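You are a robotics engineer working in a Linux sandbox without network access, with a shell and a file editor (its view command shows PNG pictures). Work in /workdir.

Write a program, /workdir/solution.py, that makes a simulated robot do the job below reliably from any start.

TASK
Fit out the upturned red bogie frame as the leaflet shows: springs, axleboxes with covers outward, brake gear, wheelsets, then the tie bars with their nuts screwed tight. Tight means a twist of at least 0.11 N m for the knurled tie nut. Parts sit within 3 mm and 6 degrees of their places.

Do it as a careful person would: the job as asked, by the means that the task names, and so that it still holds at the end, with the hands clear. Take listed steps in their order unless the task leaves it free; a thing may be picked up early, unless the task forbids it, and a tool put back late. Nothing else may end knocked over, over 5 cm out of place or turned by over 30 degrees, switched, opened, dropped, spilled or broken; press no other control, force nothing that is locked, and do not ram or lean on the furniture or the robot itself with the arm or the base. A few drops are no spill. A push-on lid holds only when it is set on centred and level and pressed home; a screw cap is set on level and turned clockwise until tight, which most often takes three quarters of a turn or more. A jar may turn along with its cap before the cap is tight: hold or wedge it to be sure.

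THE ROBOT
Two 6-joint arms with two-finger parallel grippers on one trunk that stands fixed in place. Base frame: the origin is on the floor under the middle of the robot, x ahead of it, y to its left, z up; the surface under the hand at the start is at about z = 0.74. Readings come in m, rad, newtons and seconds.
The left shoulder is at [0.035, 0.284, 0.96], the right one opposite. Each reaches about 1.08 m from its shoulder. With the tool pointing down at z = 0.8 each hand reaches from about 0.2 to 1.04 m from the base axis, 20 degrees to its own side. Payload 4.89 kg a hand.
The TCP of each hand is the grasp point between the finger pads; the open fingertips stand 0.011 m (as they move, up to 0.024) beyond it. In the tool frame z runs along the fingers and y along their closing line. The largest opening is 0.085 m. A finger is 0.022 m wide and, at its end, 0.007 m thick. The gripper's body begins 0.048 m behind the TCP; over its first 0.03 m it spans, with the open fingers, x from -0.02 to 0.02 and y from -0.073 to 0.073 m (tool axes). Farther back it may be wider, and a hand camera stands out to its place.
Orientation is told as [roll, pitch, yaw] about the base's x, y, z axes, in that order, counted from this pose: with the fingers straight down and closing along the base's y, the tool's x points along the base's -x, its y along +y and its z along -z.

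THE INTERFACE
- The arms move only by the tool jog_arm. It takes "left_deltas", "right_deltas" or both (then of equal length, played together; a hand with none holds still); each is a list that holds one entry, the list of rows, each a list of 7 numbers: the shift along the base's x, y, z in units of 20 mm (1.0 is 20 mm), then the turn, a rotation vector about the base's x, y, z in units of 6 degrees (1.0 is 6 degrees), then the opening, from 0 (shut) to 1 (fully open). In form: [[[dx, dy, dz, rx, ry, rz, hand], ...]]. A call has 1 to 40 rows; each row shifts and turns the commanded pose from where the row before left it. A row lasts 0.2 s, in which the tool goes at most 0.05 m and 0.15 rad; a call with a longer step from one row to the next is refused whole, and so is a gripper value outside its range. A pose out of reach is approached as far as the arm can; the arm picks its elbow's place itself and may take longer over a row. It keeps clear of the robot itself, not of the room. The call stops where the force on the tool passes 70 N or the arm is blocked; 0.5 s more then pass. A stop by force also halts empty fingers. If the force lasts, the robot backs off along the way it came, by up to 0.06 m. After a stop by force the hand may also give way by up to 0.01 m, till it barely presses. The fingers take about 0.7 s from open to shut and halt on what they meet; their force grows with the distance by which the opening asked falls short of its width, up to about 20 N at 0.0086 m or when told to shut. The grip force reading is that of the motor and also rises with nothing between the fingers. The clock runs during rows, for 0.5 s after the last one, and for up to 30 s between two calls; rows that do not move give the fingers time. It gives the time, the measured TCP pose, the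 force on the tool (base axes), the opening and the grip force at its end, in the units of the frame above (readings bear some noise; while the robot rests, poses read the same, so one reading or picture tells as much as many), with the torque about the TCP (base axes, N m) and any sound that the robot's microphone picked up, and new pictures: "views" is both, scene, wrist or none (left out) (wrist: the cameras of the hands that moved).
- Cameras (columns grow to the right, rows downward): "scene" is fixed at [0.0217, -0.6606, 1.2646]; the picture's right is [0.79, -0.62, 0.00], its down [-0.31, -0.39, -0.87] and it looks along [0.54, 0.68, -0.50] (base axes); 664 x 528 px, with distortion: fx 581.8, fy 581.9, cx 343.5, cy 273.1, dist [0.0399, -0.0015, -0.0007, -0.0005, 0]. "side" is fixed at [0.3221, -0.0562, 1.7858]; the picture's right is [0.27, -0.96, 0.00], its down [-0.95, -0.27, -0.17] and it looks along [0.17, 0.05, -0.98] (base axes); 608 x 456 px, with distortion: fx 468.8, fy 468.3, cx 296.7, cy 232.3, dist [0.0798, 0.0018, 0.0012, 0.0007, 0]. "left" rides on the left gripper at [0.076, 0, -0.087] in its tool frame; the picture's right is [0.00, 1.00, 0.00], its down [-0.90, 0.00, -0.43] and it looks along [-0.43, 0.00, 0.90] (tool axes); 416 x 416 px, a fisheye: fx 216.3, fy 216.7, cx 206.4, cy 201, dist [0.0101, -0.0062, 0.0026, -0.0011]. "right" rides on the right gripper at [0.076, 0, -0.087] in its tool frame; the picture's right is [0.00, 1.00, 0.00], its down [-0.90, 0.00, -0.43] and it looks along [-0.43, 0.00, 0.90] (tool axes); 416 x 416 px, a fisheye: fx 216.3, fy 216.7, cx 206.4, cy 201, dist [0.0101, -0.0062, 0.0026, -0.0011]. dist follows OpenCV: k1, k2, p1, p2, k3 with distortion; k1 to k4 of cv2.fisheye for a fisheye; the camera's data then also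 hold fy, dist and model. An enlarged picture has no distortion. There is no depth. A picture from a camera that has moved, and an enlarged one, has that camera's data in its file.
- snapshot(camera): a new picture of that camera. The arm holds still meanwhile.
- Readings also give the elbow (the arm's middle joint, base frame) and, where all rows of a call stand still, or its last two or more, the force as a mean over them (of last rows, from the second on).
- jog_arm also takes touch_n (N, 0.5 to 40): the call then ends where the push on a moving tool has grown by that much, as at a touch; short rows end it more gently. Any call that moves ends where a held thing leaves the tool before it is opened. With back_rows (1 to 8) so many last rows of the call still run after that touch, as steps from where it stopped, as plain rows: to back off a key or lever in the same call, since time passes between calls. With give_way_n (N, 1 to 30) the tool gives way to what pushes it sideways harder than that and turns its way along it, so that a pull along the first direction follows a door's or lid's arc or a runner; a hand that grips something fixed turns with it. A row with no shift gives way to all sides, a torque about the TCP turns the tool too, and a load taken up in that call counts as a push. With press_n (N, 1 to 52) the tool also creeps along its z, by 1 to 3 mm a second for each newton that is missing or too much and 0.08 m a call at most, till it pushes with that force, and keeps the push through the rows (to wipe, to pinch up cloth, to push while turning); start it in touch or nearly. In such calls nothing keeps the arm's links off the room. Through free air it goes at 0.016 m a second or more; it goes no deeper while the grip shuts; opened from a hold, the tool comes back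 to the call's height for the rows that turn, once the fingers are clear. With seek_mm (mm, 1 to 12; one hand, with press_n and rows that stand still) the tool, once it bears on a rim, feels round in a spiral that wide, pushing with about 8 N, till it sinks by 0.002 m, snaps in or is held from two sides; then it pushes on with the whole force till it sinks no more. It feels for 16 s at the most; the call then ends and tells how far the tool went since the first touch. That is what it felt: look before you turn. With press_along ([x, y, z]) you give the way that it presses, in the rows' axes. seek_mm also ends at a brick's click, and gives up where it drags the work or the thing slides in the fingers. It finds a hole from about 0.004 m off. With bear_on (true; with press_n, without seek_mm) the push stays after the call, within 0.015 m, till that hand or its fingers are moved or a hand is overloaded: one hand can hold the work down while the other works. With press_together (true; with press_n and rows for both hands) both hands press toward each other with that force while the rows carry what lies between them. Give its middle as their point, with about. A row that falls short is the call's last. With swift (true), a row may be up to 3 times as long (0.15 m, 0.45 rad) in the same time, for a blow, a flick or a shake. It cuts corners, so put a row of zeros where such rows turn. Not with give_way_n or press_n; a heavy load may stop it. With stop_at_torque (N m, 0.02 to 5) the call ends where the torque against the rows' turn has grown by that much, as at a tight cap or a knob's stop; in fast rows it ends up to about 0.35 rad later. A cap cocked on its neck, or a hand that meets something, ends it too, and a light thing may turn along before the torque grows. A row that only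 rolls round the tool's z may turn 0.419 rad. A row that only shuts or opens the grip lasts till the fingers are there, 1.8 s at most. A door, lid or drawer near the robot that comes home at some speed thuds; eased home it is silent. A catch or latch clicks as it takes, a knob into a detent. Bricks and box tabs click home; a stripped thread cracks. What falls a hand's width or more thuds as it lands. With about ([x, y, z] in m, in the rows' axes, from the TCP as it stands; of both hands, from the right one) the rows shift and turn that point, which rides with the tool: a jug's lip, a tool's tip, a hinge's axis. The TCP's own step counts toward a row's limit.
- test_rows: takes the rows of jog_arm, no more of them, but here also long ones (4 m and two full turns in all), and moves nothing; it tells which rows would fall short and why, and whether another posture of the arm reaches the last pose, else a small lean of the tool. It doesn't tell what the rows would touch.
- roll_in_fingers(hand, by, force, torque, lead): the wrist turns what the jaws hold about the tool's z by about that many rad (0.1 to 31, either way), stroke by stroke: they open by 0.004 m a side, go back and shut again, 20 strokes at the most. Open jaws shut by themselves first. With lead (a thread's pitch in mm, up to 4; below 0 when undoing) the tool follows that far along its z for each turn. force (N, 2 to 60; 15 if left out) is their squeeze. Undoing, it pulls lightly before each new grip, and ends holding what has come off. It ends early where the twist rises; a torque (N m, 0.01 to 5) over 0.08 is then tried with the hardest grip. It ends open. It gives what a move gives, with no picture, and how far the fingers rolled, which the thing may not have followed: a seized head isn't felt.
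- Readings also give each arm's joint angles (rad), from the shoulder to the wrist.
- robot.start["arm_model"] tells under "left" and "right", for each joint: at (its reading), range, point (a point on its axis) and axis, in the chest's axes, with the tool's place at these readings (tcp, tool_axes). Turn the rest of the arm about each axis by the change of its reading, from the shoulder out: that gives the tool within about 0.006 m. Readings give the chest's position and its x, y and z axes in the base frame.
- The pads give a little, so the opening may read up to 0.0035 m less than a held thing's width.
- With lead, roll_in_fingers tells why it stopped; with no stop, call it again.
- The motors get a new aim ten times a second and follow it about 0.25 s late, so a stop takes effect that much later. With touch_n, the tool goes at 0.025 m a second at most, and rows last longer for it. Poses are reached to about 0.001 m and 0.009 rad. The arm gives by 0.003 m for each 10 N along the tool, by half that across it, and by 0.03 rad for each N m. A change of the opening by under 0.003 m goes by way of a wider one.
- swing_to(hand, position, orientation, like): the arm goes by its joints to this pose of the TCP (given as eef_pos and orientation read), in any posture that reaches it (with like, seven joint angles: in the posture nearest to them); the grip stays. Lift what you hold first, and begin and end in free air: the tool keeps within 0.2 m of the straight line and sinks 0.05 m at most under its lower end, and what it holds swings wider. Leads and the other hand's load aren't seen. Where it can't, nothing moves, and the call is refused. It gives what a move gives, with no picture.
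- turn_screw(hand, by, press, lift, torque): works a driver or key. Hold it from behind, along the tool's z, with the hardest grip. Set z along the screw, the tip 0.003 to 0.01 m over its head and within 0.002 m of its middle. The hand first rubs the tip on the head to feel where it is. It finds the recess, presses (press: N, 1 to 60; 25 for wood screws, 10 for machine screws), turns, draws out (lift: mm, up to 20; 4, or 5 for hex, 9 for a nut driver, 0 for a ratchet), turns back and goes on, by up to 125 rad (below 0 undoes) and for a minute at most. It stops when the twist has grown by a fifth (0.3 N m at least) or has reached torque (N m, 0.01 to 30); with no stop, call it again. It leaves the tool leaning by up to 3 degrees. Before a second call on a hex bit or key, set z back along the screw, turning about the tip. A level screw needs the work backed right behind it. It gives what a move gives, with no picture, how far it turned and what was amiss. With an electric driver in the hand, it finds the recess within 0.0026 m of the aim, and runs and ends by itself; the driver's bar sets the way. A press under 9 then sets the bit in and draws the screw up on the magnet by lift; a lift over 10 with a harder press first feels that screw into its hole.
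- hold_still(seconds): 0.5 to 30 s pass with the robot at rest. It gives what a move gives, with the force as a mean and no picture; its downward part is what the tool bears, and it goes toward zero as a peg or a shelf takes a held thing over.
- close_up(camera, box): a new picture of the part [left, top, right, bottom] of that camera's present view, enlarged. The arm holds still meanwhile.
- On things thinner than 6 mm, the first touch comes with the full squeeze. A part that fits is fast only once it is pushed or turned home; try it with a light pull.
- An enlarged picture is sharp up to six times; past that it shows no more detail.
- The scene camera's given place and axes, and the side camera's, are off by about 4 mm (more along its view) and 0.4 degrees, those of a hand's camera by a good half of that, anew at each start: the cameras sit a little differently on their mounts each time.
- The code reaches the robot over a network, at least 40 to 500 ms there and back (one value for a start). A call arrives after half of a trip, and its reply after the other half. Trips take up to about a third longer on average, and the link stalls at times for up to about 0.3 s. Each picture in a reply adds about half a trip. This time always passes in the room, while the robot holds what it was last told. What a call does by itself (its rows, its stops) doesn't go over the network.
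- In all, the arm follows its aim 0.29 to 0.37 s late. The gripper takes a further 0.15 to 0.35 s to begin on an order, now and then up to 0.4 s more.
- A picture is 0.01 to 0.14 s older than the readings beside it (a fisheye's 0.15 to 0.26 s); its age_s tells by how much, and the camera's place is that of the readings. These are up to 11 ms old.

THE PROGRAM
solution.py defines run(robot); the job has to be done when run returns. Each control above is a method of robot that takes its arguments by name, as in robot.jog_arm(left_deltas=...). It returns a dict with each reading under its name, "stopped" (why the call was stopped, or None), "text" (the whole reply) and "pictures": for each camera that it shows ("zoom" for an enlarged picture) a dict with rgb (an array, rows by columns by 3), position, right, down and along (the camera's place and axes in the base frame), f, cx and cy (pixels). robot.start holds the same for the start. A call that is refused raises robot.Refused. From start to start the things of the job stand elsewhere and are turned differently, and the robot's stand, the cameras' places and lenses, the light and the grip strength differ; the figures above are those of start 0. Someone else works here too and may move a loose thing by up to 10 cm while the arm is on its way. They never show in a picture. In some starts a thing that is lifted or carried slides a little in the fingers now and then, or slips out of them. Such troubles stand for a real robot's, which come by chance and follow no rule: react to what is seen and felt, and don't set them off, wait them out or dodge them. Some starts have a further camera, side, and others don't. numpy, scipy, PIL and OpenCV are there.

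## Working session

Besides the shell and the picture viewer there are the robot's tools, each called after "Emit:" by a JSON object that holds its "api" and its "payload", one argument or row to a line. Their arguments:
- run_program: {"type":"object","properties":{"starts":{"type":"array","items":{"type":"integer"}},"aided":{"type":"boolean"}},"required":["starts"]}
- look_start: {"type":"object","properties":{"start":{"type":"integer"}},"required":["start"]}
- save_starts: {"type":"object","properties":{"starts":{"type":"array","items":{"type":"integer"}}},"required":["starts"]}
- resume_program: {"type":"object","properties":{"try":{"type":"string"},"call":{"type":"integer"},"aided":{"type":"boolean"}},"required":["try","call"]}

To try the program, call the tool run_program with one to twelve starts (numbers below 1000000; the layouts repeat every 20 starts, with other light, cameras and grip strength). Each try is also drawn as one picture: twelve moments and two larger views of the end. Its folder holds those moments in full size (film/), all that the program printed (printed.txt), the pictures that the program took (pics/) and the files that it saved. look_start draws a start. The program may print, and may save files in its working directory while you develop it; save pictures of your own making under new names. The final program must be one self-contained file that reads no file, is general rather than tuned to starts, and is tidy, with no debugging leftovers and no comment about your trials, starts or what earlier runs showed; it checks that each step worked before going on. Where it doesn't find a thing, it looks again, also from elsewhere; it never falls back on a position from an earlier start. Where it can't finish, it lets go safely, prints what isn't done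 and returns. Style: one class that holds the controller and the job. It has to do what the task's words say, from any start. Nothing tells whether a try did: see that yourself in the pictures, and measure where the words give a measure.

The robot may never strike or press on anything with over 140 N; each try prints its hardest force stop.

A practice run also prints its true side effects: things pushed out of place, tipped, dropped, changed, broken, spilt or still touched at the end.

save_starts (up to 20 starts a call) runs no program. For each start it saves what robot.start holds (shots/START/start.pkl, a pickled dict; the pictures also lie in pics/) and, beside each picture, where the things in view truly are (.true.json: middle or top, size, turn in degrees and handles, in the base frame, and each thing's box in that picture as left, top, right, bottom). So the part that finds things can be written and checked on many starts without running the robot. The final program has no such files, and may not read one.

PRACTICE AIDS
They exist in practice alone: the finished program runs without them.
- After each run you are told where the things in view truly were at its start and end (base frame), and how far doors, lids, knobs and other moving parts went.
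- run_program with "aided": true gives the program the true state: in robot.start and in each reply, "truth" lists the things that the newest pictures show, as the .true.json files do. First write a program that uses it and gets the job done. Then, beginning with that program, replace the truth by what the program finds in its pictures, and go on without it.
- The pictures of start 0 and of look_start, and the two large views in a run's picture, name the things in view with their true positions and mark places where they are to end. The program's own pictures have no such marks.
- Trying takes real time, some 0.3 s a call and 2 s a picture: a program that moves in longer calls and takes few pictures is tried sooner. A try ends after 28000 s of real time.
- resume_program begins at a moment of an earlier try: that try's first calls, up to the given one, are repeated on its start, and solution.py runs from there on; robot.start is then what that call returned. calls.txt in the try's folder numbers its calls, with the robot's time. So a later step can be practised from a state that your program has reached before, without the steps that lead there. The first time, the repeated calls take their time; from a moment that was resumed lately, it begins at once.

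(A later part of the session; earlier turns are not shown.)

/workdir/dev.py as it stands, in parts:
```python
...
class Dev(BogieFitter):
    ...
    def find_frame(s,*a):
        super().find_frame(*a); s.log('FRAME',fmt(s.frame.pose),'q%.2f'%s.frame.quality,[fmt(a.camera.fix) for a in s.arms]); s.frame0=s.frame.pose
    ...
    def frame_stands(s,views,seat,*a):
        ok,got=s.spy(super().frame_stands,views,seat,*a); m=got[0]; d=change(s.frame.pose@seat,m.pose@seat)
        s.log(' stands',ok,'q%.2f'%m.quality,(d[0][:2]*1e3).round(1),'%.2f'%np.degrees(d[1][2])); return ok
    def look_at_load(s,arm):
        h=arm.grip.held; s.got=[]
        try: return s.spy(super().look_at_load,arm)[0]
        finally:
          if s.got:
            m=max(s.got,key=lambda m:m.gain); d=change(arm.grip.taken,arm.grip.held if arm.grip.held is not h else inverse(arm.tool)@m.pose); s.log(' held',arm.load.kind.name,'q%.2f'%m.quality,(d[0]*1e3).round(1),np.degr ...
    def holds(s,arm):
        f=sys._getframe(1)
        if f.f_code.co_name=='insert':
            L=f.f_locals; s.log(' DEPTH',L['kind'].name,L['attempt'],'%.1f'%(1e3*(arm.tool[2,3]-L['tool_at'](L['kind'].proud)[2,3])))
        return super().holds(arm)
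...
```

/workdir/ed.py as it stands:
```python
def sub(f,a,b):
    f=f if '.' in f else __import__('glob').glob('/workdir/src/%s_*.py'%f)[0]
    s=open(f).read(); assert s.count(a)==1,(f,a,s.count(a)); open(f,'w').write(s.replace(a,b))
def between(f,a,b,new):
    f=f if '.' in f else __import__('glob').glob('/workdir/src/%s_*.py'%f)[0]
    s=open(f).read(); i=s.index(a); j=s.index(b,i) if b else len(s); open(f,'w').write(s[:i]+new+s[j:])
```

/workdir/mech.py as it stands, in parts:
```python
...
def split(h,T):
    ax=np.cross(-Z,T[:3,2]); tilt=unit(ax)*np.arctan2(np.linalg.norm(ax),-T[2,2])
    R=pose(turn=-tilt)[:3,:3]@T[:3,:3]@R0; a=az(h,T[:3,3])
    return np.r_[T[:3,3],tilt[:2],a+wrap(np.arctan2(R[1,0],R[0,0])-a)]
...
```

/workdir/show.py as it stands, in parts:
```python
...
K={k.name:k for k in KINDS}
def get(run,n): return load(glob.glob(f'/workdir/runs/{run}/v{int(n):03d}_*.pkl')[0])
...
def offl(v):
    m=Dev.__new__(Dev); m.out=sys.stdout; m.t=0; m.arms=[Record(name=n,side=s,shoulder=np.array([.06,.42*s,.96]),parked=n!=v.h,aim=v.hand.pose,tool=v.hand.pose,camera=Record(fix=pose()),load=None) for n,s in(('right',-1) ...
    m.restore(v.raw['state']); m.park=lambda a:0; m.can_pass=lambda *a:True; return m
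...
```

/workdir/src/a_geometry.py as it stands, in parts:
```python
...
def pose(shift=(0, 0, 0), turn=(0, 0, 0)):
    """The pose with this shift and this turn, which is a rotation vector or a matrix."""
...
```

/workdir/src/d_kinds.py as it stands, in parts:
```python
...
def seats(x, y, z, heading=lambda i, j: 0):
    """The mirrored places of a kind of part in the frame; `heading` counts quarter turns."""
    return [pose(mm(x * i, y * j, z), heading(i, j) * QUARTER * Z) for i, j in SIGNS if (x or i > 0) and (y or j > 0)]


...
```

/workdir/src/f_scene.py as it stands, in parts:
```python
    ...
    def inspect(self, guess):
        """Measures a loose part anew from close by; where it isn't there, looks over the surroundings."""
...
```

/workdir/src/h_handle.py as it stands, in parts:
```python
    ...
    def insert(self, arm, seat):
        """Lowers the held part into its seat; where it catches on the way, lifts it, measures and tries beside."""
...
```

Emit:
{"api": "run_program", "payload": {
  "starts": [21,22,23,24,26,27,29,30,33,38]
}}

```text
start 21: the program crashed; ended at 0 s after 0 calls; force stops 0; side effects: none; picture: runs/011_start21/film.png
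truly, at the start (base frame, m): bogie frame middle [0.563, 0.121, 0.791], turned -84.0 degrees; yellow coil spring middle [0.583, -0.205, 0.758], turned -23.0 degrees; bronze axlebox middle [0.552, -0.293, 0.759], turned -45.0 degrees; yellow coil spring middle [0.713, -0.093, 0.758], turned -105.0 degrees; bronze axlebox middle [0.738, -0.265, 0.759], turned 20.0 degrees; yellow coil spring middle [0.438, -0.339, 0.749], turned 127.0 degrees; bronze axlebox middle [0.475, -0.153, 0.759], turned -33.0 degrees; yellow coil spring middle [0.615, -0.27, 0.758], turned 132.0 degrees; bronze axlebox middle [0.472, -0.297, 0.759], turned -6.0 degrees; wheelset middle [0.55, 0.414, 0.78], turned -90.0 degrees; tie bar middle [0.692, 0.1, 0.757], turned -90.0 degrees; blue brake beam middle [0.764, 0.25, 0.761], turned 33.0 degrees; wheelset middle [0.55, 0.314, 0.78], turned -90.0 degrees; tie bar middle [0.783, -0.017, 0.754], turned 99.0 degrees; blue brake beam middle [0.742, 0.427, 0.761], turned -92.0 degrees; brass brake link middle [0.745, -0.219, 0.754], turned 162.0 degrees
truly, at the end (base frame, m): bogie frame middle [0.563, 0.121, 0.791], turned -84.0 degrees; yellow coil spring middle [0.583, -0.205, 0.758], turned -23.0 degrees; bronze axlebox middle [0.552, -0.293, 0.759], turned -45.0 degrees; yellow coil spring middle [0.713, -0.093, 0.758], turned -105.0 degrees; bronze axlebox middle [0.738, -0.265, 0.759], turned 20.0 degrees; yellow coil spring middle [0.438, -0.339, 0.749], turned 127.0 degrees; bronze axlebox middle [0.475, -0.153, 0.759], turned -33.0 degrees; yellow coil spring middle [0.615, -0.27, 0.758], turned 132.0 degrees; bronze axlebox middle [0.472, -0.297, 0.759], turned -6.0 degrees; wheelset middle [0.55, 0.414, 0.78], turned -90.0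 degrees; tie bar middle [0.692, 0.1, 0.757], turned -90.0 degrees; blue brake beam middle [0.764, 0.25, 0.761], turned 33.0 degrees; wheelset middle [0.55, 0.314, 0.78], turned -90.0 degrees; tie bar middle [0.783, -0.017, 0.754], turned 99.0 degrees; blue brake beam middle [0.742, 0.427, 0.761], turned -92.0 degrees; brass brake link middle [0.745, -0.219, 0.754], turned 162.0 degrees
Traceback (most recent call last):
  File "/workdir/dev.py", line 82, in run
    try: m.run(); m.log('END',len(m.fitted)); print('fitted',len(m.fitted))
         ~~~~~^^
  File "SRC", line 1158, in run
    self.find_frame(self.arms, [arm.camera for arm in self.arms])
    ~~~~~~~~~~~~~~~^^^^^^^^^^^^^^^^^^^^^^^^^^^^^^^^^^^^^^^^^^^^^^
  File "/workdir/dev.py", line 35, in find_frame
    super().find_frame(*a); s.log('FRAME',fmt(s.frame.pose),'q%.2f'%s.frame.quality,[fmt(a.camera.fix) for a in s.arms]); s.frame0=s.frame.pose
    ~~~~~~~~~~~~~~~~~~^^^^
TypeError: BogieFitter.find_frame() takes 2 positional arguments but 3 were given

start 22: the program crashed; ended at 0 s after 0 calls; force stops 0; side effects: none; picture: runs/011_start22/film.png
truly, at the start (base frame, m): bogie frame middle [0.655, -0.05, 0.791], turned -90.0 degrees; yellow coil spring middle [0.834, -0.293, 0.758], turned 11.0 degrees; bronze axlebox middle [0.837, -0.145, 0.759], turned -19.0 degrees; yellow coil spring middle [0.699, -0.423, 0.758], turned 113.0 degrees; bronze axlebox middle [0.802, -0.47, 0.75], turned -180.0 degrees; yellow coil spring middle [0.856, -0.234, 0.758], turned 19.0 degrees; bronze axlebox middle [0.68, -0.387, 0.759], turned -6.0 degrees; yellow coil spring middle [0.59, -0.258, 0.758], turned -167.0 degrees; bronze axlebox middle [0.772, -0.023, 0.759], turned 161.0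 degrees; wheelset middle [0.65, 0.264, 0.78], turned -90.0 degrees; tie bar middle [0.851, 0.035, 0.757], turned 90.0 degrees; blue brake beam middle [0.704, 0.357, 0.76], turned -63.0 degrees; wheelset middle [0.65, 0.164, 0.78], turned -90.0 degrees; tie bar middle [0.541, -0.147, 0.757], turned -93.0 degrees; blue brake beam middle [0.794, 0.063, 0.761], turned -157.0 degrees; brass brake link middle [0.63, -0.235, 0.754], turned -60.0 degrees
truly, at the end (base frame, m): bogie frame middle [0.655, -0.05, 0.791], turned -90.0 degrees; yellow coil spring middle [0.834, -0.293, 0.758], turned 11.0 degrees; bronze axlebox middle [0.837, -0.145, 0.759], turned -19.0 degrees; yellow coil spring middle [0.699, -0.423, 0.758], turned 113.0 degrees; bronze axlebox middle [0.802, -0.47, 0.75], turned -180.0 degrees; yellow coil spring middle [0.856, -0.234, 0.758], turned 19.0 degrees; bronze axlebox middle [0.68, -0.387, 0.759], turned -6.0 degrees; yellow coil spring middle [0.59, -0.258, 0.758], turned -167.0 degrees; bronze axlebox middle [0.772, -0.023, 0.759], turned 161.0 degrees; wheelset middle [0.65, 0.264, 0.78], turned -90.0 degrees; tie bar middle [0.851, 0.035, 0.757], turned 90.0 degrees; blue brake beam middle [0.704, 0.357, 0.76], turned -63.0 degrees; wheelset middle [0.65, 0.164, 0.78], turned -90.0 degrees; tie bar middle [0.541, -0.147, 0.757], turned -93.0 degrees; blue brake beam middle [0.794, 0.063, 0.761], turned -157.0 degrees; brass brake link middle [0.63, -0.235, 0.754], turned -60.0 degrees
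Traceback (most recent call last):
  File "/workdir/dev.py", line 82, in run
    try: m.run(); m.log('END',len(m.fitted)); print('fitted',len(m.fitted))
         ~~~~~^^
  File "SRC", line 1158, in run
    self.find_frame(self.arms, [arm.camera for arm in self.arms])
    ~~~~~~~~~~~~~~~^^^^^^^^^^^^^^^^^^^^^^^^^^^^^^^^^^^^^^^^^^^^^^
  File "/workdir/dev.py", line 35, in find_frame
    super().find_frame(*a); s.log('FRAME',fmt(s.frame.pose),'q%.2f'%s.frame.quality,[fmt(a.camera.fix) for a in s.arms]); s.frame0=s.frame.pose
    ~~~~~~~~~~~~~~~~~~^^^^
TypeError: BogieFitter.find_frame() takes 2 positional arguments but 3 were given

start 23: the program crashed; ended at 0 s after 0 calls; force stops 0; side effects: none; picture: runs/011_start23/film.png
truly, at the start (base frame, m): bogie frame middle [0.455, 0.1, 0.791], turned -90.0 degrees; yellow coil spring middle [0.346, -0.138, 0.758], turned 66.0 degrees; bronze axlebox middle [0.429, -0.181, 0.759], turned 103.0 degrees; yellow coil spring middle [0.496, -0.284, 0.758], turned 131.0 degrees; bronze axlebox middle [0.674, -0.064, 0.756], turned -20.0 degrees; yellow coil spring middle [0.554, -0.298, 0.758], turned 26.0 degrees; bronze axlebox middle [0.448, -0.131, 0.759], turned 148.0 degrees; yellow coil spring middle [0.575, -0.058, 0.758], turned -34.0 degrees; bronze axlebox middle [0.37, -0.267, 0.759], turned -108.0 degrees; wheelset middle [0.45, 0.414, 0.78], turned -90.0 degrees; tie bar middle [0.592, 0.1, 0.757], turned -90.0 degrees; blue brake beam middle [0.573, 0.453, 0.761], turned -177.0 degrees; wheelset middle [0.45, 0.314, 0.78], turned -90.0 degrees; tie bar middle [0.638, 0.1, 0.757], turned -90.0 degrees; blue brake beam middle [0.635, 0.383, 0.761], turned 167.0 degrees; brass brake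 link middle [0.572, -0.247, 0.754], turned 171.0 degrees
truly, at the end (base frame, m): bogie frame middle [0.455, 0.1, 0.791], turned -90.0 degrees; yellow coil spring middle [0.346, -0.138, 0.758], turned 66.0 degrees; bronze axlebox middle [0.429, -0.181, 0.759], turned 103.0 degrees; yellow coil spring middle [0.496, -0.284, 0.758], turned 131.0 degrees; bronze axlebox middle [0.674, -0.064, 0.756], turned -20.0 degrees; yellow coil spring middle [0.554, -0.298, 0.758], turned 26.0 degrees; bronze axlebox middle [0.448, -0.131, 0.759], turned 148.0 degrees; yellow coil spring middle [0.575, -0.058, 0.758], turned -34.0 degrees; bronze axlebox middle [0.37, -0.267, 0.759], turned -108.0 degrees; wheelset middle [0.45, 0.414, 0.78], turned -90.0 degrees; tie bar middle [0.592, 0.1, 0.757], turned -90.0 degrees; blue brake beam middle [0.573, 0.453, 0.761], turned -177.0 degrees; wheelset middle [0.45, 0.314, 0.78], turned -90.0 degrees; tie bar middle [0.638, 0.1, 0.757], turned -90.0 degrees; blue brake beam middle [0.635, 0.383, 0.761], turned 167.0 degrees; brass brake link middle [0.572, -0.247, 0.754], turned 171.0 degrees
Traceback (most recent call last):
  File "/workdir/dev.py", line 82, in run
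    try: m.run(); m.log('END',len(m.fitted)); print('fitted',len(m.fitted))
         ~~~~~^^
  File "SRC", line 1158, in run
    self.find_frame(self.arms, [arm.camera for arm in self.arms])
    ~~~~~~~~~~~~~~~^^^^^^^^^^^^^^^^^^^^^^^^^^^^^^^^^^^^^^^^^^^^^^
  File "/workdir/dev.py", line 35, in find_frame
    super().find_frame(*a); s.log('FRAME',fmt(s.frame.pose),'q%.2f'%s.frame.quality,[fmt(a.camera.fix) for a in s.arms]); s.frame0=s.frame.pose
    ~~~~~~~~~~~~~~~~~~^^^^
TypeError: BogieFitter.find_frame() takes 2 positional arguments but 3 were given

start 24: the program crashed; ended at 0 s after 0 calls; force stops 0; side effects: none; picture: runs/011_start24/film.png
truly, at the start (base frame, m): bogie frame middle [0.605, 0.05, 0.791], turned -90.0 degrees; yellow coil spring middle [0.577, -0.152, 0.758], turned -54.0 degrees; bronze axlebox middle [0.637, -0.292, 0.759], turned -99.0 degrees; yellow coil spring middle [0.486, -0.3, 0.758], turned -61.0 degrees; bronze axlebox middle [0.504, -0.145, 0.759], turned 135.0 degrees; yellow coil spring middle [0.492, -0.195, 0.758], turned 112.0 degrees; bronze axlebox middle [0.69, -0.359, 0.756], turned 23.0 degrees; yellow coil spring middle [0.716, -0.138, 0.758], turned 33.0 degrees; bronze axlebox middle [0.515, -0.366, 0.755], turned -117.0 degrees; wheelset middle [0.6, 0.364, 0.78], turned -90.0 degrees; tie bar middle [0.749, 0.098, 0.757], turned -92.0 degrees; blue brake beam middle [0.714, 0.305, 0.761], turned 0.0 degrees; wheelset middle [0.6, 0.264, 0.78], turned -90.0 degrees; tie bar middle [0.841, 0.284, 0.748], turned -86.0 degrees; blue brake beam middle [0.762, 0.305, 0.761], turned 0.0 degrees; brass brake link middle [0.799, -0.104, 0.754], turned -156.0 degrees
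truly, at the end (base frame, m): bogie frame middle [0.605, 0.05, 0.791], turned -90.0 degrees; yellow coil spring middle [0.577, -0.152, 0.758], turned -54.0 degrees; bronze axlebox middle [0.637, -0.292, 0.759], turned -99.0 degrees; yellow coil spring middle [0.486, -0.3, 0.758], turned -61.0 degrees; bronze axlebox middle [0.504, -0.145, 0.759], turned 135.0 degrees; yellow coil spring middle [0.492, -0.195, 0.758], turned 112.0 degrees; bronze axlebox middle [0.69, -0.359, 0.756], turned 23.0 degrees; yellow coil spring middle [0.716, -0.138, 0.758], turned 33.0 degrees; bronze axlebox middle [0.515, -0.366, 0.755], turned -117.0 degrees; wheelset middle [0.6, 0.364, 0.78], turned -90.0 degrees; tie bar middle [0.749, 0.098, 0.757], turned -92.0 degrees; blue brake beam middle [0.714, 0.305, 0.761], turned 0.0 degrees; wheelset middle [0.6, 0.264, 0.78], turned -90.0 degrees; tie bar middle [0.841, 0.284, 0.748], turned -86.0 degrees; blue brake beam middle [0.762, 0.305, 0.761], turned 0.0 degrees; brass brake link middle [0.799, -0.104, 0.754], turned -156.0 degrees
Traceback (most recent call last):
  File "/workdir/dev.py", line 82, in run
    try: m.run(); m.log('END',len(m.fitted)); print('fitted',len(m.fitted))
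         ~~~~~^^
  File "SRC", line 1158, in run
    self.find_frame(self.arms, [arm.camera for arm in self.arms])
    ~~~~~~~~~~~~~~~^^^^^^^^^^^^^^^^^^^^^^^^^^^^^^^^^^^^^^^^^^^^^^
  File "/workdir/dev.py", line 35, in find_frame
    super().find_frame(*a); s.log('FRAME',fmt(s.frame.pose),'q%.2f'%s.frame.quality,[fmt(a.camera.fix) for a in s.arms]); s.frame0=s.frame.pose
    ~~~~~~~~~~~~~~~~~~^^^^
TypeError: BogieFitter.find_frame() takes 2 positional arguments but 3 were given

start 26: the program crashed; ended at 0 s after 0 calls; force stops 0; side effects: none; picture: runs/011_start26/film.png
truly, at the start (base frame, m): bogie frame middle [0.555, -0.05, 0.791], turned -90.0 degrees; yellow coil spring middle [0.418, -0.26, 0.749], turned -157.0 degrees; bronze axlebox middle [0.745, -0.37, 0.759], turned -129.0 degrees; yellow coil spring middle [0.446, 0.034, 0.758], turned -87.0 degrees; bronze axlebox middle [0.648, -0.419, 0.759], turned 139.0 degrees; yellow coil spring middle [0.416, -0.009, 0.749], turned -128.0 degrees; bronze axlebox middle [0.671, -0.352, 0.759], turned 178.0 degrees; yellow coil spring middle [0.42, -0.387, 0.749], turned 116.0 degrees; bronze axlebox middle [0.588, -0.26, 0.759], turned -77.0 degrees; wheelset middle [0.55, 0.264, 0.78], turned -90.0 degrees; tie bar middle [0.673, -0.017, 0.757], turned -92.0 degrees; blue brake beam middle [0.65, 0.24, 0.761], turned -173.0 degrees; wheelset middle [0.55, 0.164, 0.78], turned -90.0 degrees; tie bar middle [0.726, -0.082, 0.757], turned 88.0 degrees; blue brake beam middle [0.725, 0.233, 0.761], turned 17.0 degrees; brass brake link middle [0.678, -0.178, 0.754], turned -54.0 degrees
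truly, at the end (base frame, m): bogie frame middle [0.555, -0.05, 0.791], turned -90.0 degrees; yellow coil spring middle [0.418, -0.26, 0.749], turned -157.0 degrees; bronze axlebox middle [0.745, -0.37, 0.759], turned -129.0 degrees; yellow coil spring middle [0.446, 0.034, 0.758], turned -87.0 degrees; bronze axlebox middle [0.648, -0.419, 0.759], turned 139.0 degrees; yellow coil spring middle [0.416, -0.009, 0.749], turned -128.0 degrees; bronze axlebox middle [0.671, -0.352, 0.759], turned 178.0 degrees; yellow coil spring middle [0.42, -0.387, 0.749], turned 116.0 degrees; bronze axlebox middle [0.588, -0.26, 0.759], turned -77.0 degrees; wheelset middle [0.55, 0.264, 0.78], turned -90.0 degrees; tie bar middle [0.673, -0.017, 0.757], turned -92.0 degrees; blue brake beam middle [0.65, 0.24, 0.761], turned -173.0 degrees; wheelset middle [0.55, 0.164, 0.78], turned -90.0 degrees; tie bar middle [0.726, -0.082, 0.757], turned 88.0 degrees; blue brake beam middle [0.725, 0.233, 0.761], turned 17.0 degrees; brass brake link middle [0.678, -0.178, 0.754], turned -54.0 degrees
Traceback (most recent call last):
  File "/workdir/dev.py", line 82, in run
    try: m.run(); m.log('END',len(m.fitted)); print('fitted',len(m.fitted))
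         ~~~~~^^
  File "SRC", line 1158, in run
    self.find_frame(self.arms, [arm.camera for arm in self.arms])
    ~~~~~~~~~~~~~~~^^^^^^^^^^^^^^^^^^^^^^^^^^^^^^^^^^^^^^^^^^^^^^
  File "/workdir/dev.py", line 35, in find_frame
    super().find_frame(*a); s.log('FRAME',fmt(s.frame.pose),'q%.2f'%s.frame.quality,[fmt(a.camera.fix) for a in s.arms]); s.frame0=s.frame.pose
    ~~~~~~~~~~~~~~~~~~^^^^
TypeError: BogieFitter.find_frame() takes 2 positional arguments but 3 were given

start 27: the program crashed; ended at 0 s after 0 calls; force stops 0; side effects: none; picture: runs/011_start27/film.png
truly, at the start (base frame, m): bogie frame middle [0.622, 0.034, 0.791], turned -107.0 degrees; yellow coil spring middle [0.82, -0.368, 0.749], turned -30.0 degrees; bronze axlebox middle [0.6, -0.339, 0.759], turned -140.0 degrees; yellow coil spring middle [0.779, -0.37, 0.749], turned -84.0 degrees; bronze axlebox middle [0.879, -0.237, 0.755], turned -117.0 degrees; yellow coil spring middle [0.551, -0.364, 0.749], turned -3.0 degrees; bronze axlebox middle [0.644, -0.278, 0.759], turned 131.0 degrees; yellow coil spring middle [0.595, -0.24, 0.758], turned -74.0 degrees; bronze axlebox middle [0.529, -0.27, 0.757], turned -44.0 degrees; wheelset middle [0.65, 0.364, 0.78], turned -90.0 degrees; tie bar middle [0.792, 0.05, 0.757], turned -90.0 degrees; blue brake beam middle [0.524, 0.27, 0.758], turned -168.0 degrees; wheelset middle [0.65, 0.264, 0.78], turned -90.0 degrees; tie bar middle [0.838, 0.05, 0.757], turned -90.0 degrees; blue brake beam middle [0.655, 0.44, 0.761], turned -88.0 degrees; brass brake link middle [0.717, -0.227, 0.754], turned 101.0 degrees
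truly, at the end (base frame, m): bogie frame middle [0.622, 0.034, 0.791], turned -107.0 degrees; yellow coil spring middle [0.82, -0.368, 0.749], turned -30.0 degrees; bronze axlebox middle [0.6, -0.339, 0.759], turned -140.0 degrees; yellow coil spring middle [0.779, -0.37, 0.749], turned -84.0 degrees; bronze axlebox middle [0.879, -0.237, 0.755], turned -117.0 degrees; yellow coil spring middle [0.551, -0.364, 0.749], turned -3.0 degrees; bronze axlebox middle [0.644, -0.278, 0.759], turned 131.0 degrees; yellow coil spring middle [0.595, -0.24, 0.758], turned -74.0 degrees; bronze axlebox middle [0.529, -0.27, 0.757], turned -44.0 degrees; wheelset middle [0.65, 0.364, 0.78], turned -90.0 degrees; tie bar middle [0.792, 0.05, 0.757], turned -90.0 degrees; blue brake beam middle [0.524, 0.27, 0.758], turned -168.0 degrees; wheelset middle [0.65, 0.264, 0.78], turned -90.0 degrees; tie bar middle [0.838, 0.05, 0.757], turned -90.0 degrees; blue brake beam middle [0.655, 0.44, 0.761], turned -88.0 degrees; brass brake link middle [0.717, -0.227, 0.754], turned 101.0 degrees
Traceback (most recent call last):
  File "/workdir/dev.py", line 82, in run
    try: m.run(); m.log('END',len(m.fitted)); print('fitted',len(m.fitted))
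         ~~~~~^^
  File "SRC", line 1158, in run
    self.find_frame(self.arms, [arm.camera for arm in self.arms])
    ~~~~~~~~~~~~~~~^^^^^^^^^^^^^^^^^^^^^^^^^^^^^^^^^^^^^^^^^^^^^^
  File "/workdir/dev.py", line 35, in find_frame
    super().find_frame(*a); s.log('FRAME',fmt(s.frame.pose),'q%.2f'%s.frame.quality,[fmt(a.camera.fix) for a in s.arms]); s.frame0=s.frame.pose
    ~~~~~~~~~~~~~~~~~~^^^^
TypeError: BogieFitter.find_frame() takes 2 positional arguments but 3 were given

start 29: the program crashed; ended at 0 s after 0 calls; force stops 0; side effects: none; picture: runs/011_start29/film.png
truly, at the start (base frame, m): bogie frame middle [0.57, -0.03, 0.791], turned 83.0 degrees; yellow coil spring middle [0.476, -0.234, 0.749], turned -26.0 degrees; bronze axlebox middle [0.469, -0.294, 0.754], turned -118.0 degrees; yellow coil spring middle [0.492, -0.427, 0.749], turned -156.0 degrees; bronze axlebox middle [0.791, -0.338, 0.759], turned 54.0 degrees; yellow coil spring middle [0.851, -0.186, 0.749], turned -79.0 degrees; bronze axlebox middle [0.578, -0.385, 0.759], turned 69.0 degrees; yellow coil spring middle [0.617, -0.249, 0.758], turned 130.0 degrees; bronze axlebox middle [0.579, -0.315, 0.759], turned 98.0 degrees; wheelset middle [0.6, 0.314, 0.78], turned -90.0 degrees; tie bar middle [0.742, 0.0, 0.757], turned -90.0 degrees; blue brake beam middle [0.798, 0.143, 0.761], turned 91.0 degrees; wheelset middle [0.6, 0.214, 0.78], turned -90.0 degrees; tie bar middle [0.788, 0.0, 0.757], turned -90.0 degrees; blue brake beam middle [0.734, 0.251, 0.761], turned -23.0 degrees; brass brake link middle [0.777, -0.244, 0.754], turned 21.0 degrees
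truly, at the end (base frame, m): bogie frame middle [0.57, -0.03, 0.791], turned 83.0 degrees; yellow coil spring middle [0.476, -0.234, 0.749], turned -26.0 degrees; bronze axlebox middle [0.469, -0.294, 0.754], turned -118.0 degrees; yellow coil spring middle [0.492, -0.427, 0.749], turned -156.0 degrees; bronze axlebox middle [0.791, -0.338, 0.759], turned 54.0 degrees; yellow coil spring middle [0.851, -0.186, 0.749], turned -79.0 degrees; bronze axlebox middle [0.578, -0.385, 0.759], turned 69.0 degrees; yellow coil spring middle [0.617, -0.249, 0.758], turned 130.0 degrees; bronze axlebox middle [0.579, -0.315, 0.759], turned 98.0 degrees; wheelset middle [0.6, 0.314, 0.78], turned -90.0 degrees; tie bar middle [0.742, 0.0, 0.757], turned -90.0 degrees; blue brake beam middle [0.798, 0.143, 0.761], turned 91.0 degrees; wheelset middle [0.6, 0.214, 0.78], turned -90.0 degrees; tie bar middle [0.788, 0.0, 0.757], turned -90.0 degrees; blue brake beam middle [0.734, 0.251, 0.761], turned -23.0 degrees; brass brake link middle [0.777, -0.244, 0.754], turned 21.0 degrees
Traceback (most recent call last):
  File "/workdir/dev.py", line 82, in run
    try: m.run(); m.log('END',len(m.fitted)); print('fitted',len(m.fitted))
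         ~~~~~^^
  File "SRC", line 1158, in run
    self.find_frame(self.arms, [arm.camera for arm in self.arms])
    ~~~~~~~~~~~~~~~^^^^^^^^^^^^^^^^^^^^^^^^^^^^^^^^^^^^^^^^^^^^^^
  File "/workdir/dev.py", line 35, in find_frame
    super().find_frame(*a); s.log('FRAME',fmt(s.frame.pose),'q%.2f'%s.frame.quality,[fmt(a.camera.fix) for a in s.arms]); s.frame0=s.frame.pose
    ~~~~~~~~~~~~~~~~~~^^^^
TypeError: BogieFitter.find_frame() takes 2 positional arguments but 3 were given

start 30: the program crashed; ended at 0 s after 0 calls; force stops 0; side effects: none; picture: runs/011_start30/film.png
truly, at the start (base frame, m): bogie frame middle [0.622, -0.021, 0.791], turned -88.0 degrees; yellow coil spring middle [0.621, -0.431, 0.749], turned 85.0 degrees; bronze axlebox middle [0.652, -0.331, 0.759], turned 59.0 degrees; yellow coil spring middle [0.554, -0.218, 0.758], turned -59.0 degrees; bronze axlebox middle [0.834, -0.165, 0.759], turned -158.0 degrees; yellow coil spring middle [0.86, -0.373, 0.758], turned 2.0 degrees; bronze axlebox middle [0.864, -0.263, 0.759], turned 105.0 degrees; yellow coil spring middle [0.738, -0.321, 0.758], turned -172.0 degrees; bronze axlebox middle [0.776, -0.425, 0.751], turned -24.0 degrees; wheelset middle [0.65, 0.314, 0.78], turned -90.0 degrees; tie bar middle [0.792, 0.0, 0.757], turned -90.0 degrees; blue brake beam middle [0.894, 0.096, 0.748], turned 7.0 degrees; wheelset middle [0.65, 0.214, 0.78], turned -90.0 degrees; tie bar middle [0.838, 0.0, 0.757], turned -90.0 degrees; blue brake beam middle [0.706, 0.405, 0.761], turned -42.0 degrees; brass brake link middle [0.587, -0.389, 0.754], turned -40.0 degrees
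truly, at the end (base frame, m): bogie frame middle [0.622, -0.021, 0.791], turned -88.0 degrees; yellow coil spring middle [0.621, -0.431, 0.749], turned 85.0 degrees; bronze axlebox middle [0.652, -0.331, 0.759], turned 59.0 degrees; yellow coil spring middle [0.554, -0.218, 0.758], turned -59.0 degrees; bronze axlebox middle [0.834, -0.165, 0.759], turned -158.0 degrees; yellow coil spring middle [0.86, -0.373, 0.758], turned 2.0 degrees; bronze axlebox middle [0.864, -0.263, 0.759], turned 105.0 degrees; yellow coil spring middle [0.738, -0.321, 0.758], turned -172.0 degrees; bronze axlebox middle [0.776, -0.425, 0.751], turned -24.0 degrees; wheelset middle [0.65, 0.314, 0.78], turned -90.0 degrees; tie bar middle [0.792, 0.0, 0.757], turned -90.0 degrees; blue brake beam middle [0.894, 0.096, 0.748], turned 7.0 degrees; wheelset middle [0.65, 0.214, 0.78], turned -90.0 degrees; tie bar middle [0.838, 0.0, 0.757], turned -90.0 degrees; blue brake beam middle [0.706, 0.405, 0.761], turned -42.0 degrees; brass brake link middle [0.587, -0.389, 0.754], turned -40.0 degrees
Traceback (most recent call last):
  File "/workdir/dev.py", line 82, in run
    try: m.run(); m.log('END',len(m.fitted)); print('fitted',len(m.fitted))
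         ~~~~~^^
  File "SRC", line 1158, in run
    self.find_frame(self.arms, [arm.camera for arm in self.arms])
    ~~~~~~~~~~~~~~~^^^^^^^^^^^^^^^^^^^^^^^^^^^^^^^^^^^^^^^^^^^^^^
  File "/workdir/dev.py", line 35, in find_frame
    super().find_frame(*a); s.log('FRAME',fmt(s.frame.pose),'q%.2f'%s.frame.quality,[fmt(a.camera.fix) for a in s.arms]); s.frame0=s.frame.pose
    ~~~~~~~~~~~~~~~~~~^^^^
TypeError: BogieFitter.find_frame() takes 2 positional arguments but 3 were given

start 33: the program crashed; ended at 0 s after 0 calls; force stops 0; side effects: none; picture: runs/011_start33/film.png
truly, at the start (base frame, m): bogie frame middle [0.626, 0.043, 0.791], turned 87.0 degrees; yellow coil spring middle [0.55, -0.199, 0.758], turned 130.0 degrees; bronze axlebox middle [0.634, -0.332, 0.759], turned 11.0 degrees; yellow coil spring middle [0.586, -0.282, 0.758], turned 97.0 degrees; bronze axlebox middle [0.559, -0.369, 0.75], turned -33.0 degrees; yellow coil spring middle [0.527, -0.31, 0.749], turned 107.0 degrees; bronze axlebox middle [0.716, -0.231, 0.759], turned 14.0 degrees; yellow coil spring middle [0.724, -0.31, 0.758], turned -111.0 degrees; bronze axlebox middle [0.521, -0.132, 0.754], turned -117.0 degrees; wheelset middle [0.65, 0.364, 0.78], turned -90.0 degrees; tie bar middle [0.792, 0.05, 0.757], turned -90.0 degrees; blue brake beam middle [0.826, 0.235, 0.761], turned -99.0 degrees; wheelset middle [0.65, 0.264, 0.78], turned -90.0 degrees; tie bar middle [0.904, 0.003, 0.748], turned 91.0 degrees; blue brake beam middle [0.821, 0.332, 0.761], turned -27.0 degrees; brass brake link middle [0.872, -0.297, 0.752], turned -138.0 degrees
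truly, at the end (base frame, m): bogie frame middle [0.626, 0.043, 0.791], turned 87.0 degrees; yellow coil spring middle [0.55, -0.199, 0.758], turned 130.0 degrees; bronze axlebox middle [0.634, -0.332, 0.759], turned 11.0 degrees; yellow coil spring middle [0.586, -0.282, 0.758], turned 97.0 degrees; bronze axlebox middle [0.559, -0.369, 0.75], turned -33.0 degrees; yellow coil spring middle [0.527, -0.31, 0.749], turned 107.0 degrees; bronze axlebox middle [0.716, -0.231, 0.759], turned 14.0 degrees; yellow coil spring middle [0.724, -0.31, 0.758], turned -111.0 degrees; bronze axlebox middle [0.521, -0.132, 0.754], turned -117.0 degrees; wheelset middle [0.65, 0.364, 0.78], turned -90.0 degrees; tie bar middle [0.792, 0.05, 0.757], turned -90.0 degrees; blue brake beam middle [0.826, 0.235, 0.761], turned -99.0 degrees; wheelset middle [0.65, 0.264, 0.78], turned -90.0 degrees; tie bar middle [0.904, 0.003, 0.748], turned 91.0 degrees; blue brake beam middle [0.821, 0.332, 0.761], turned -27.0 degrees; brass brake link middle [0.872, -0.297, 0.752], turned -138.0 degrees
Traceback (most recent call last):
  File "/workdir/dev.py", line 82, in run
    try: m.run(); m.log('END',len(m.fitted)); print('fitted',len(m.fitted))
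         ~~~~~^^
  File "SRC", line 1158, in run
    self.find_frame(self.arms, [arm.camera for arm in self.arms])
    ~~~~~~~~~~~~~~~^^^^^^^^^^^^^^^^^^^^^^^^^^^^^^^^^^^^^^^^^^^^^^
  File "/workdir/dev.py", line 35, in find_frame
    super().find_frame(*a); s.log('FRAME',fmt(s.frame.pose),'q%.2f'%s.frame.quality,[fmt(a.camera.fix) for a in s.arms]); s.frame0=s.frame.pose
    ~~~~~~~~~~~~~~~~~~^^^^
TypeError: BogieFitter.find_frame() takes 2 positional arguments but 3 were given

start 38: the program crashed; ended at 0 s after 0 calls; force stops 0; side effects: none; picture: runs/011_start38/film.png
truly, at the start (base frame, m): bogie frame middle [0.655, 0.05, 0.791], turned -90.0 degrees; yellow coil spring middle [0.847, -0.362, 0.749], turned 36.0 degrees; bronze axlebox middle [0.757, -0.19, 0.759], turned -136.0 degrees; yellow coil spring middle [0.838, -0.221, 0.758], turned 55.0 degrees; bronze axlebox middle [0.519, -0.122, 0.755], turned -170.0 degrees; yellow coil spring middle [0.523, -0.346, 0.749], turned 173.0 degrees; bronze axlebox middle [0.78, -0.368, 0.75], turned -153.0 degrees; yellow coil spring middle [0.539, -0.059, 0.758], turned 130.0 degrees; bronze axlebox middle [0.813, -0.275, 0.759], turned -106.0 degrees; wheelset middle [0.65, 0.364, 0.78], turned -90.0 degrees; tie bar middle [0.792, 0.05, 0.757], turned -90.0 degrees; blue brake beam middle [0.622, 0.451, 0.761], turned 110.0 degrees; wheelset middle [0.65, 0.264, 0.78], turned -90.0 degrees; tie bar middle [0.878, -0.027, 0.748], turned 88.0 degrees; blue brake beam middle [0.789, 0.242, 0.761], turned -33.0 degrees; brass brake link middle [0.885, 0.126, 0.75], turned -36.0 degrees
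truly, at the end (base frame, m): bogie frame middle [0.655, 0.05, 0.791], turned -90.0 degrees; yellow coil spring middle [0.847, -0.362, 0.749], turned 36.0 degrees; bronze axlebox middle [0.757, -0.19, 0.759], turned -136.0 degrees; yellow coil spring middle [0.838, -0.221, 0.758], turned 55.0 degrees; bronze axlebox middle [0.519, -0.122, 0.755], turned -170.0 degrees; yellow coil spring middle [0.523, -0.346, 0.749], turned 173.0 degrees; bronze axlebox middle [0.78, -0.368, 0.75], turned -153.0 degrees; yellow coil spring middle [0.539, -0.059, 0.758], turned 130.0 degrees; bronze axlebox middle [0.813, -0.275, 0.759], turned -106.0 degrees; wheelset middle [0.65, 0.364, 0.78], turned -90.0 degrees; tie bar middle [0.792, 0.05, 0.757], turned -90.0 degrees; blue brake beam middle [0.622, 0.451, 0.761], turned 110.0 degrees; wheelset middle [0.65, 0.264, 0.78], turned -90.0 degrees; tie bar middle [0.878, -0.027, 0.748], turned 88.0 degrees; blue brake beam middle [0.789, 0.242, 0.761], turned -33.0 degrees; brass brake link middle [0.885, 0.126, 0.75], turned -36.0 degrees
Traceback (most recent call last):
  File "/workdir/dev.py", line 82, in run
    try: m.run(); m.log('END',len(m.fitted)); print('fitted',len(m.fitted))
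         ~~~~~^^
  File "SRC", line 1158, in run
    self.find_frame(self.arms, [arm.camera for arm in self.arms])
    ~~~~~~~~~~~~~~~^^^^^^^^^^^^^^^^^^^^^^^^^^^^^^^^^^^^^^^^^^^^^^
  File "/workdir/dev.py", line 35, in find_frame
    super().find_frame(*a); s.log('FRAME',fmt(s.frame.pose),'q%.2f'%s.frame.quality,[fmt(a.camera.fix) for a in s.arms]); s.frame0=s.frame.pose
    ~~~~~~~~~~~~~~~~~~^^^^
TypeError: BogieFitter.find_frame() takes 2 positional arguments but 3 were given
```

```bash
cd /workdir && cat > lint.py <<'EOF'
# static checks: call signatures, unknown names/methods, unused names, long lines
import ast,inspect,builtins,symtable,re,dv
T=ast.parse(dv.SRC); G=vars(dv); C=dv.BogieFitter; own={n.name for n in T.body if isinstance(n,(ast.FunctionDef,ast.ClassDef))}
for n in ast.walk(T):
    if isinstance(n,ast.Call):
        f=n.func; fn=None; extra=0
        if isinstance(f,ast.Name) and f.id in own: fn=G[f.id]
        if isinstance(f,ast.Attribute) and isinstance(f.value,ast.Name) and f.value.id=='self':
            fn=getattr(C,f.attr,None); extra=1
            if fn is None: print('no method',f.attr,n.lineno)
        if fn:
            star=any(isinstance(a,ast.Starred) for a in n.args); sig=inspect.signature(fn)
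            try: (sig.bind_partial if star else sig.bind)(*[0]*(extra+sum(not isinstance(a,ast.Starred) for a in n.args)),**{k.arg:0 for k in n.keywords if k.arg})
            except TypeError as e: print('bad call',ast.unparse(n)[:80],n.lineno,e)
top=symtable.symtable(dv.SRC,'s','exec'); defined={s.get_name() for s in top.get_symbols() if s.is_assigned() or s.is_imported()}
def walk(t):
    for s in t.get_symbols():
        if s.is_global() and s.is_referenced() and s.get_name() not in defined and not hasattr(builtins,s.get_name()): print('unknown',s.get_name(),t.get_name())
    for c in t.get_children(): walk(c)
walk(top)
for name in sorted(defined|{k for k in vars(C) if k[0]!='_'}):
    if len(re.findall(r'\b%s\b'%name,dv.SRC))<2: print('unused',name)
kw={k.arg for n in ast.walk(T) if isinstance(n,ast.Call) for k in n.keywords}|{n.attr for n in ast.walk(T) if isinstance(n,ast.Attribute) and isinstance(n.ctx,ast.Store)}
for n in ast.walk(T):
    if isinstance(n,ast.Attribute) and isinstance(n.value,ast.Name) and n.value.id in('self','arm','part','grip','kind','view','match','thing','nut','guess','hold','body','place') and n.attr not in kw and not hasattr(C,n.attr): print('attr?',n.value.id,n.attr,n.lineno)
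L=dv.SRC.split('\n'); print(len(L),'lines; over 120:',sum(len(l)>120 for l in L))
EOF
python lint.py; python -c "
from ed import *
sub('h','self.find_frame(self.arms, [arm.camera for arm in self.arms])','self.find_frame(self.arms)')"; echo; python lint.py
cat > /tmp/t.py <<'EOF'
import sys; sys.path.insert(0,'/workdir')
from show import *
# replay look_at_load / frame_stands / find_frame on saved pictures
for ns in ([124],[76,77],[110,111],[26]):
    V=[get('010_start0',n) for n in ns]; v=V[0]; m=offl(v); arm=m.arms[v.h=='left']; name,held=[x for x in v.raw['state']['load'] if x][0]; k=K[name]
    arm.load=Record(kind=k,body=k.body); arm.gap=k.holds[0].width; arm.grip=Record(held=held,taken=held,width=arm.gap); it=iter(V); m.look=lambda *a:next(it)
    m.frame_stands(m.look_at_load(arm),k.seats[0],2.5*MM)
V=[get('010_start0',n) for n in range(1,12)]; fix=v.raw['state']['fix']
for x in V: x.camera=m.arms[x.h=='left'].camera
m.fitted=[]; it=iter(V); m.look_from=lambda *a:next(it); m.find_frame(m.arms[:1])
m.frame=None; it=iter(V)
for a in m.arms: a.camera.fix=pose()
m.find_frame(m.arms)
EOF
python /tmp/t.py
```

```text
bad call self.find_frame(self.arms, [arm.camera for arm in self.arms]) 1158 too many positional arguments
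1179 lines; over 120: 17

1179 lines; over 120: 17
   0.0  held nut q0.71 [-0.   0.2 -0.2] [ 0.  0. -0.]
   0.0  stands True q0.55 [ 0.2 -0.4] -0.11
   0.0  held brake beam q0.73 [ 0.1 -0.4  0.2] [-0.   0.1  0. ]
   0.0  stands True q0.71 [-0.  -0.4] -0.09
   0.0  held tie bar q0.70 [-0.6 -0.6 -0. ] [0.  0.5 0. ]
   0.0  stands True q0.72 [0.1 0.1] 0.11
   0.0  held spring q0.61 [-0.  -0.5 -0.8] [-0.  0. -0.]
   0.0  stands True q0.67 [0.1 0.3] 0.01
   0.0 LEVEL [504.9   0.2 749. ] [-0. -0. 90.] q0.70
   0.0 FRAME [504.6   0.3 749. ] [-0.  0. 90.] q0.72 ['[-1.  -1.6  1.1] [-0.2 -0.2 -0.1]', '[-1.8 -0.6 -1.2] [0.1 0.2 0. ]']
   0.0 LEVEL [504.1   2.7 749. ] [ 0. -0. 90.] q0.69
   0.0 FRAME [504.5   0.2 749. ] [ 0. -0. 90.] q0.71 ['[-1.  -1.6  1.1] [-0.2 -0.2 -0.1]', '[-1.8 -0.6 -1.2] [0.1 0.2 0. ]']
```

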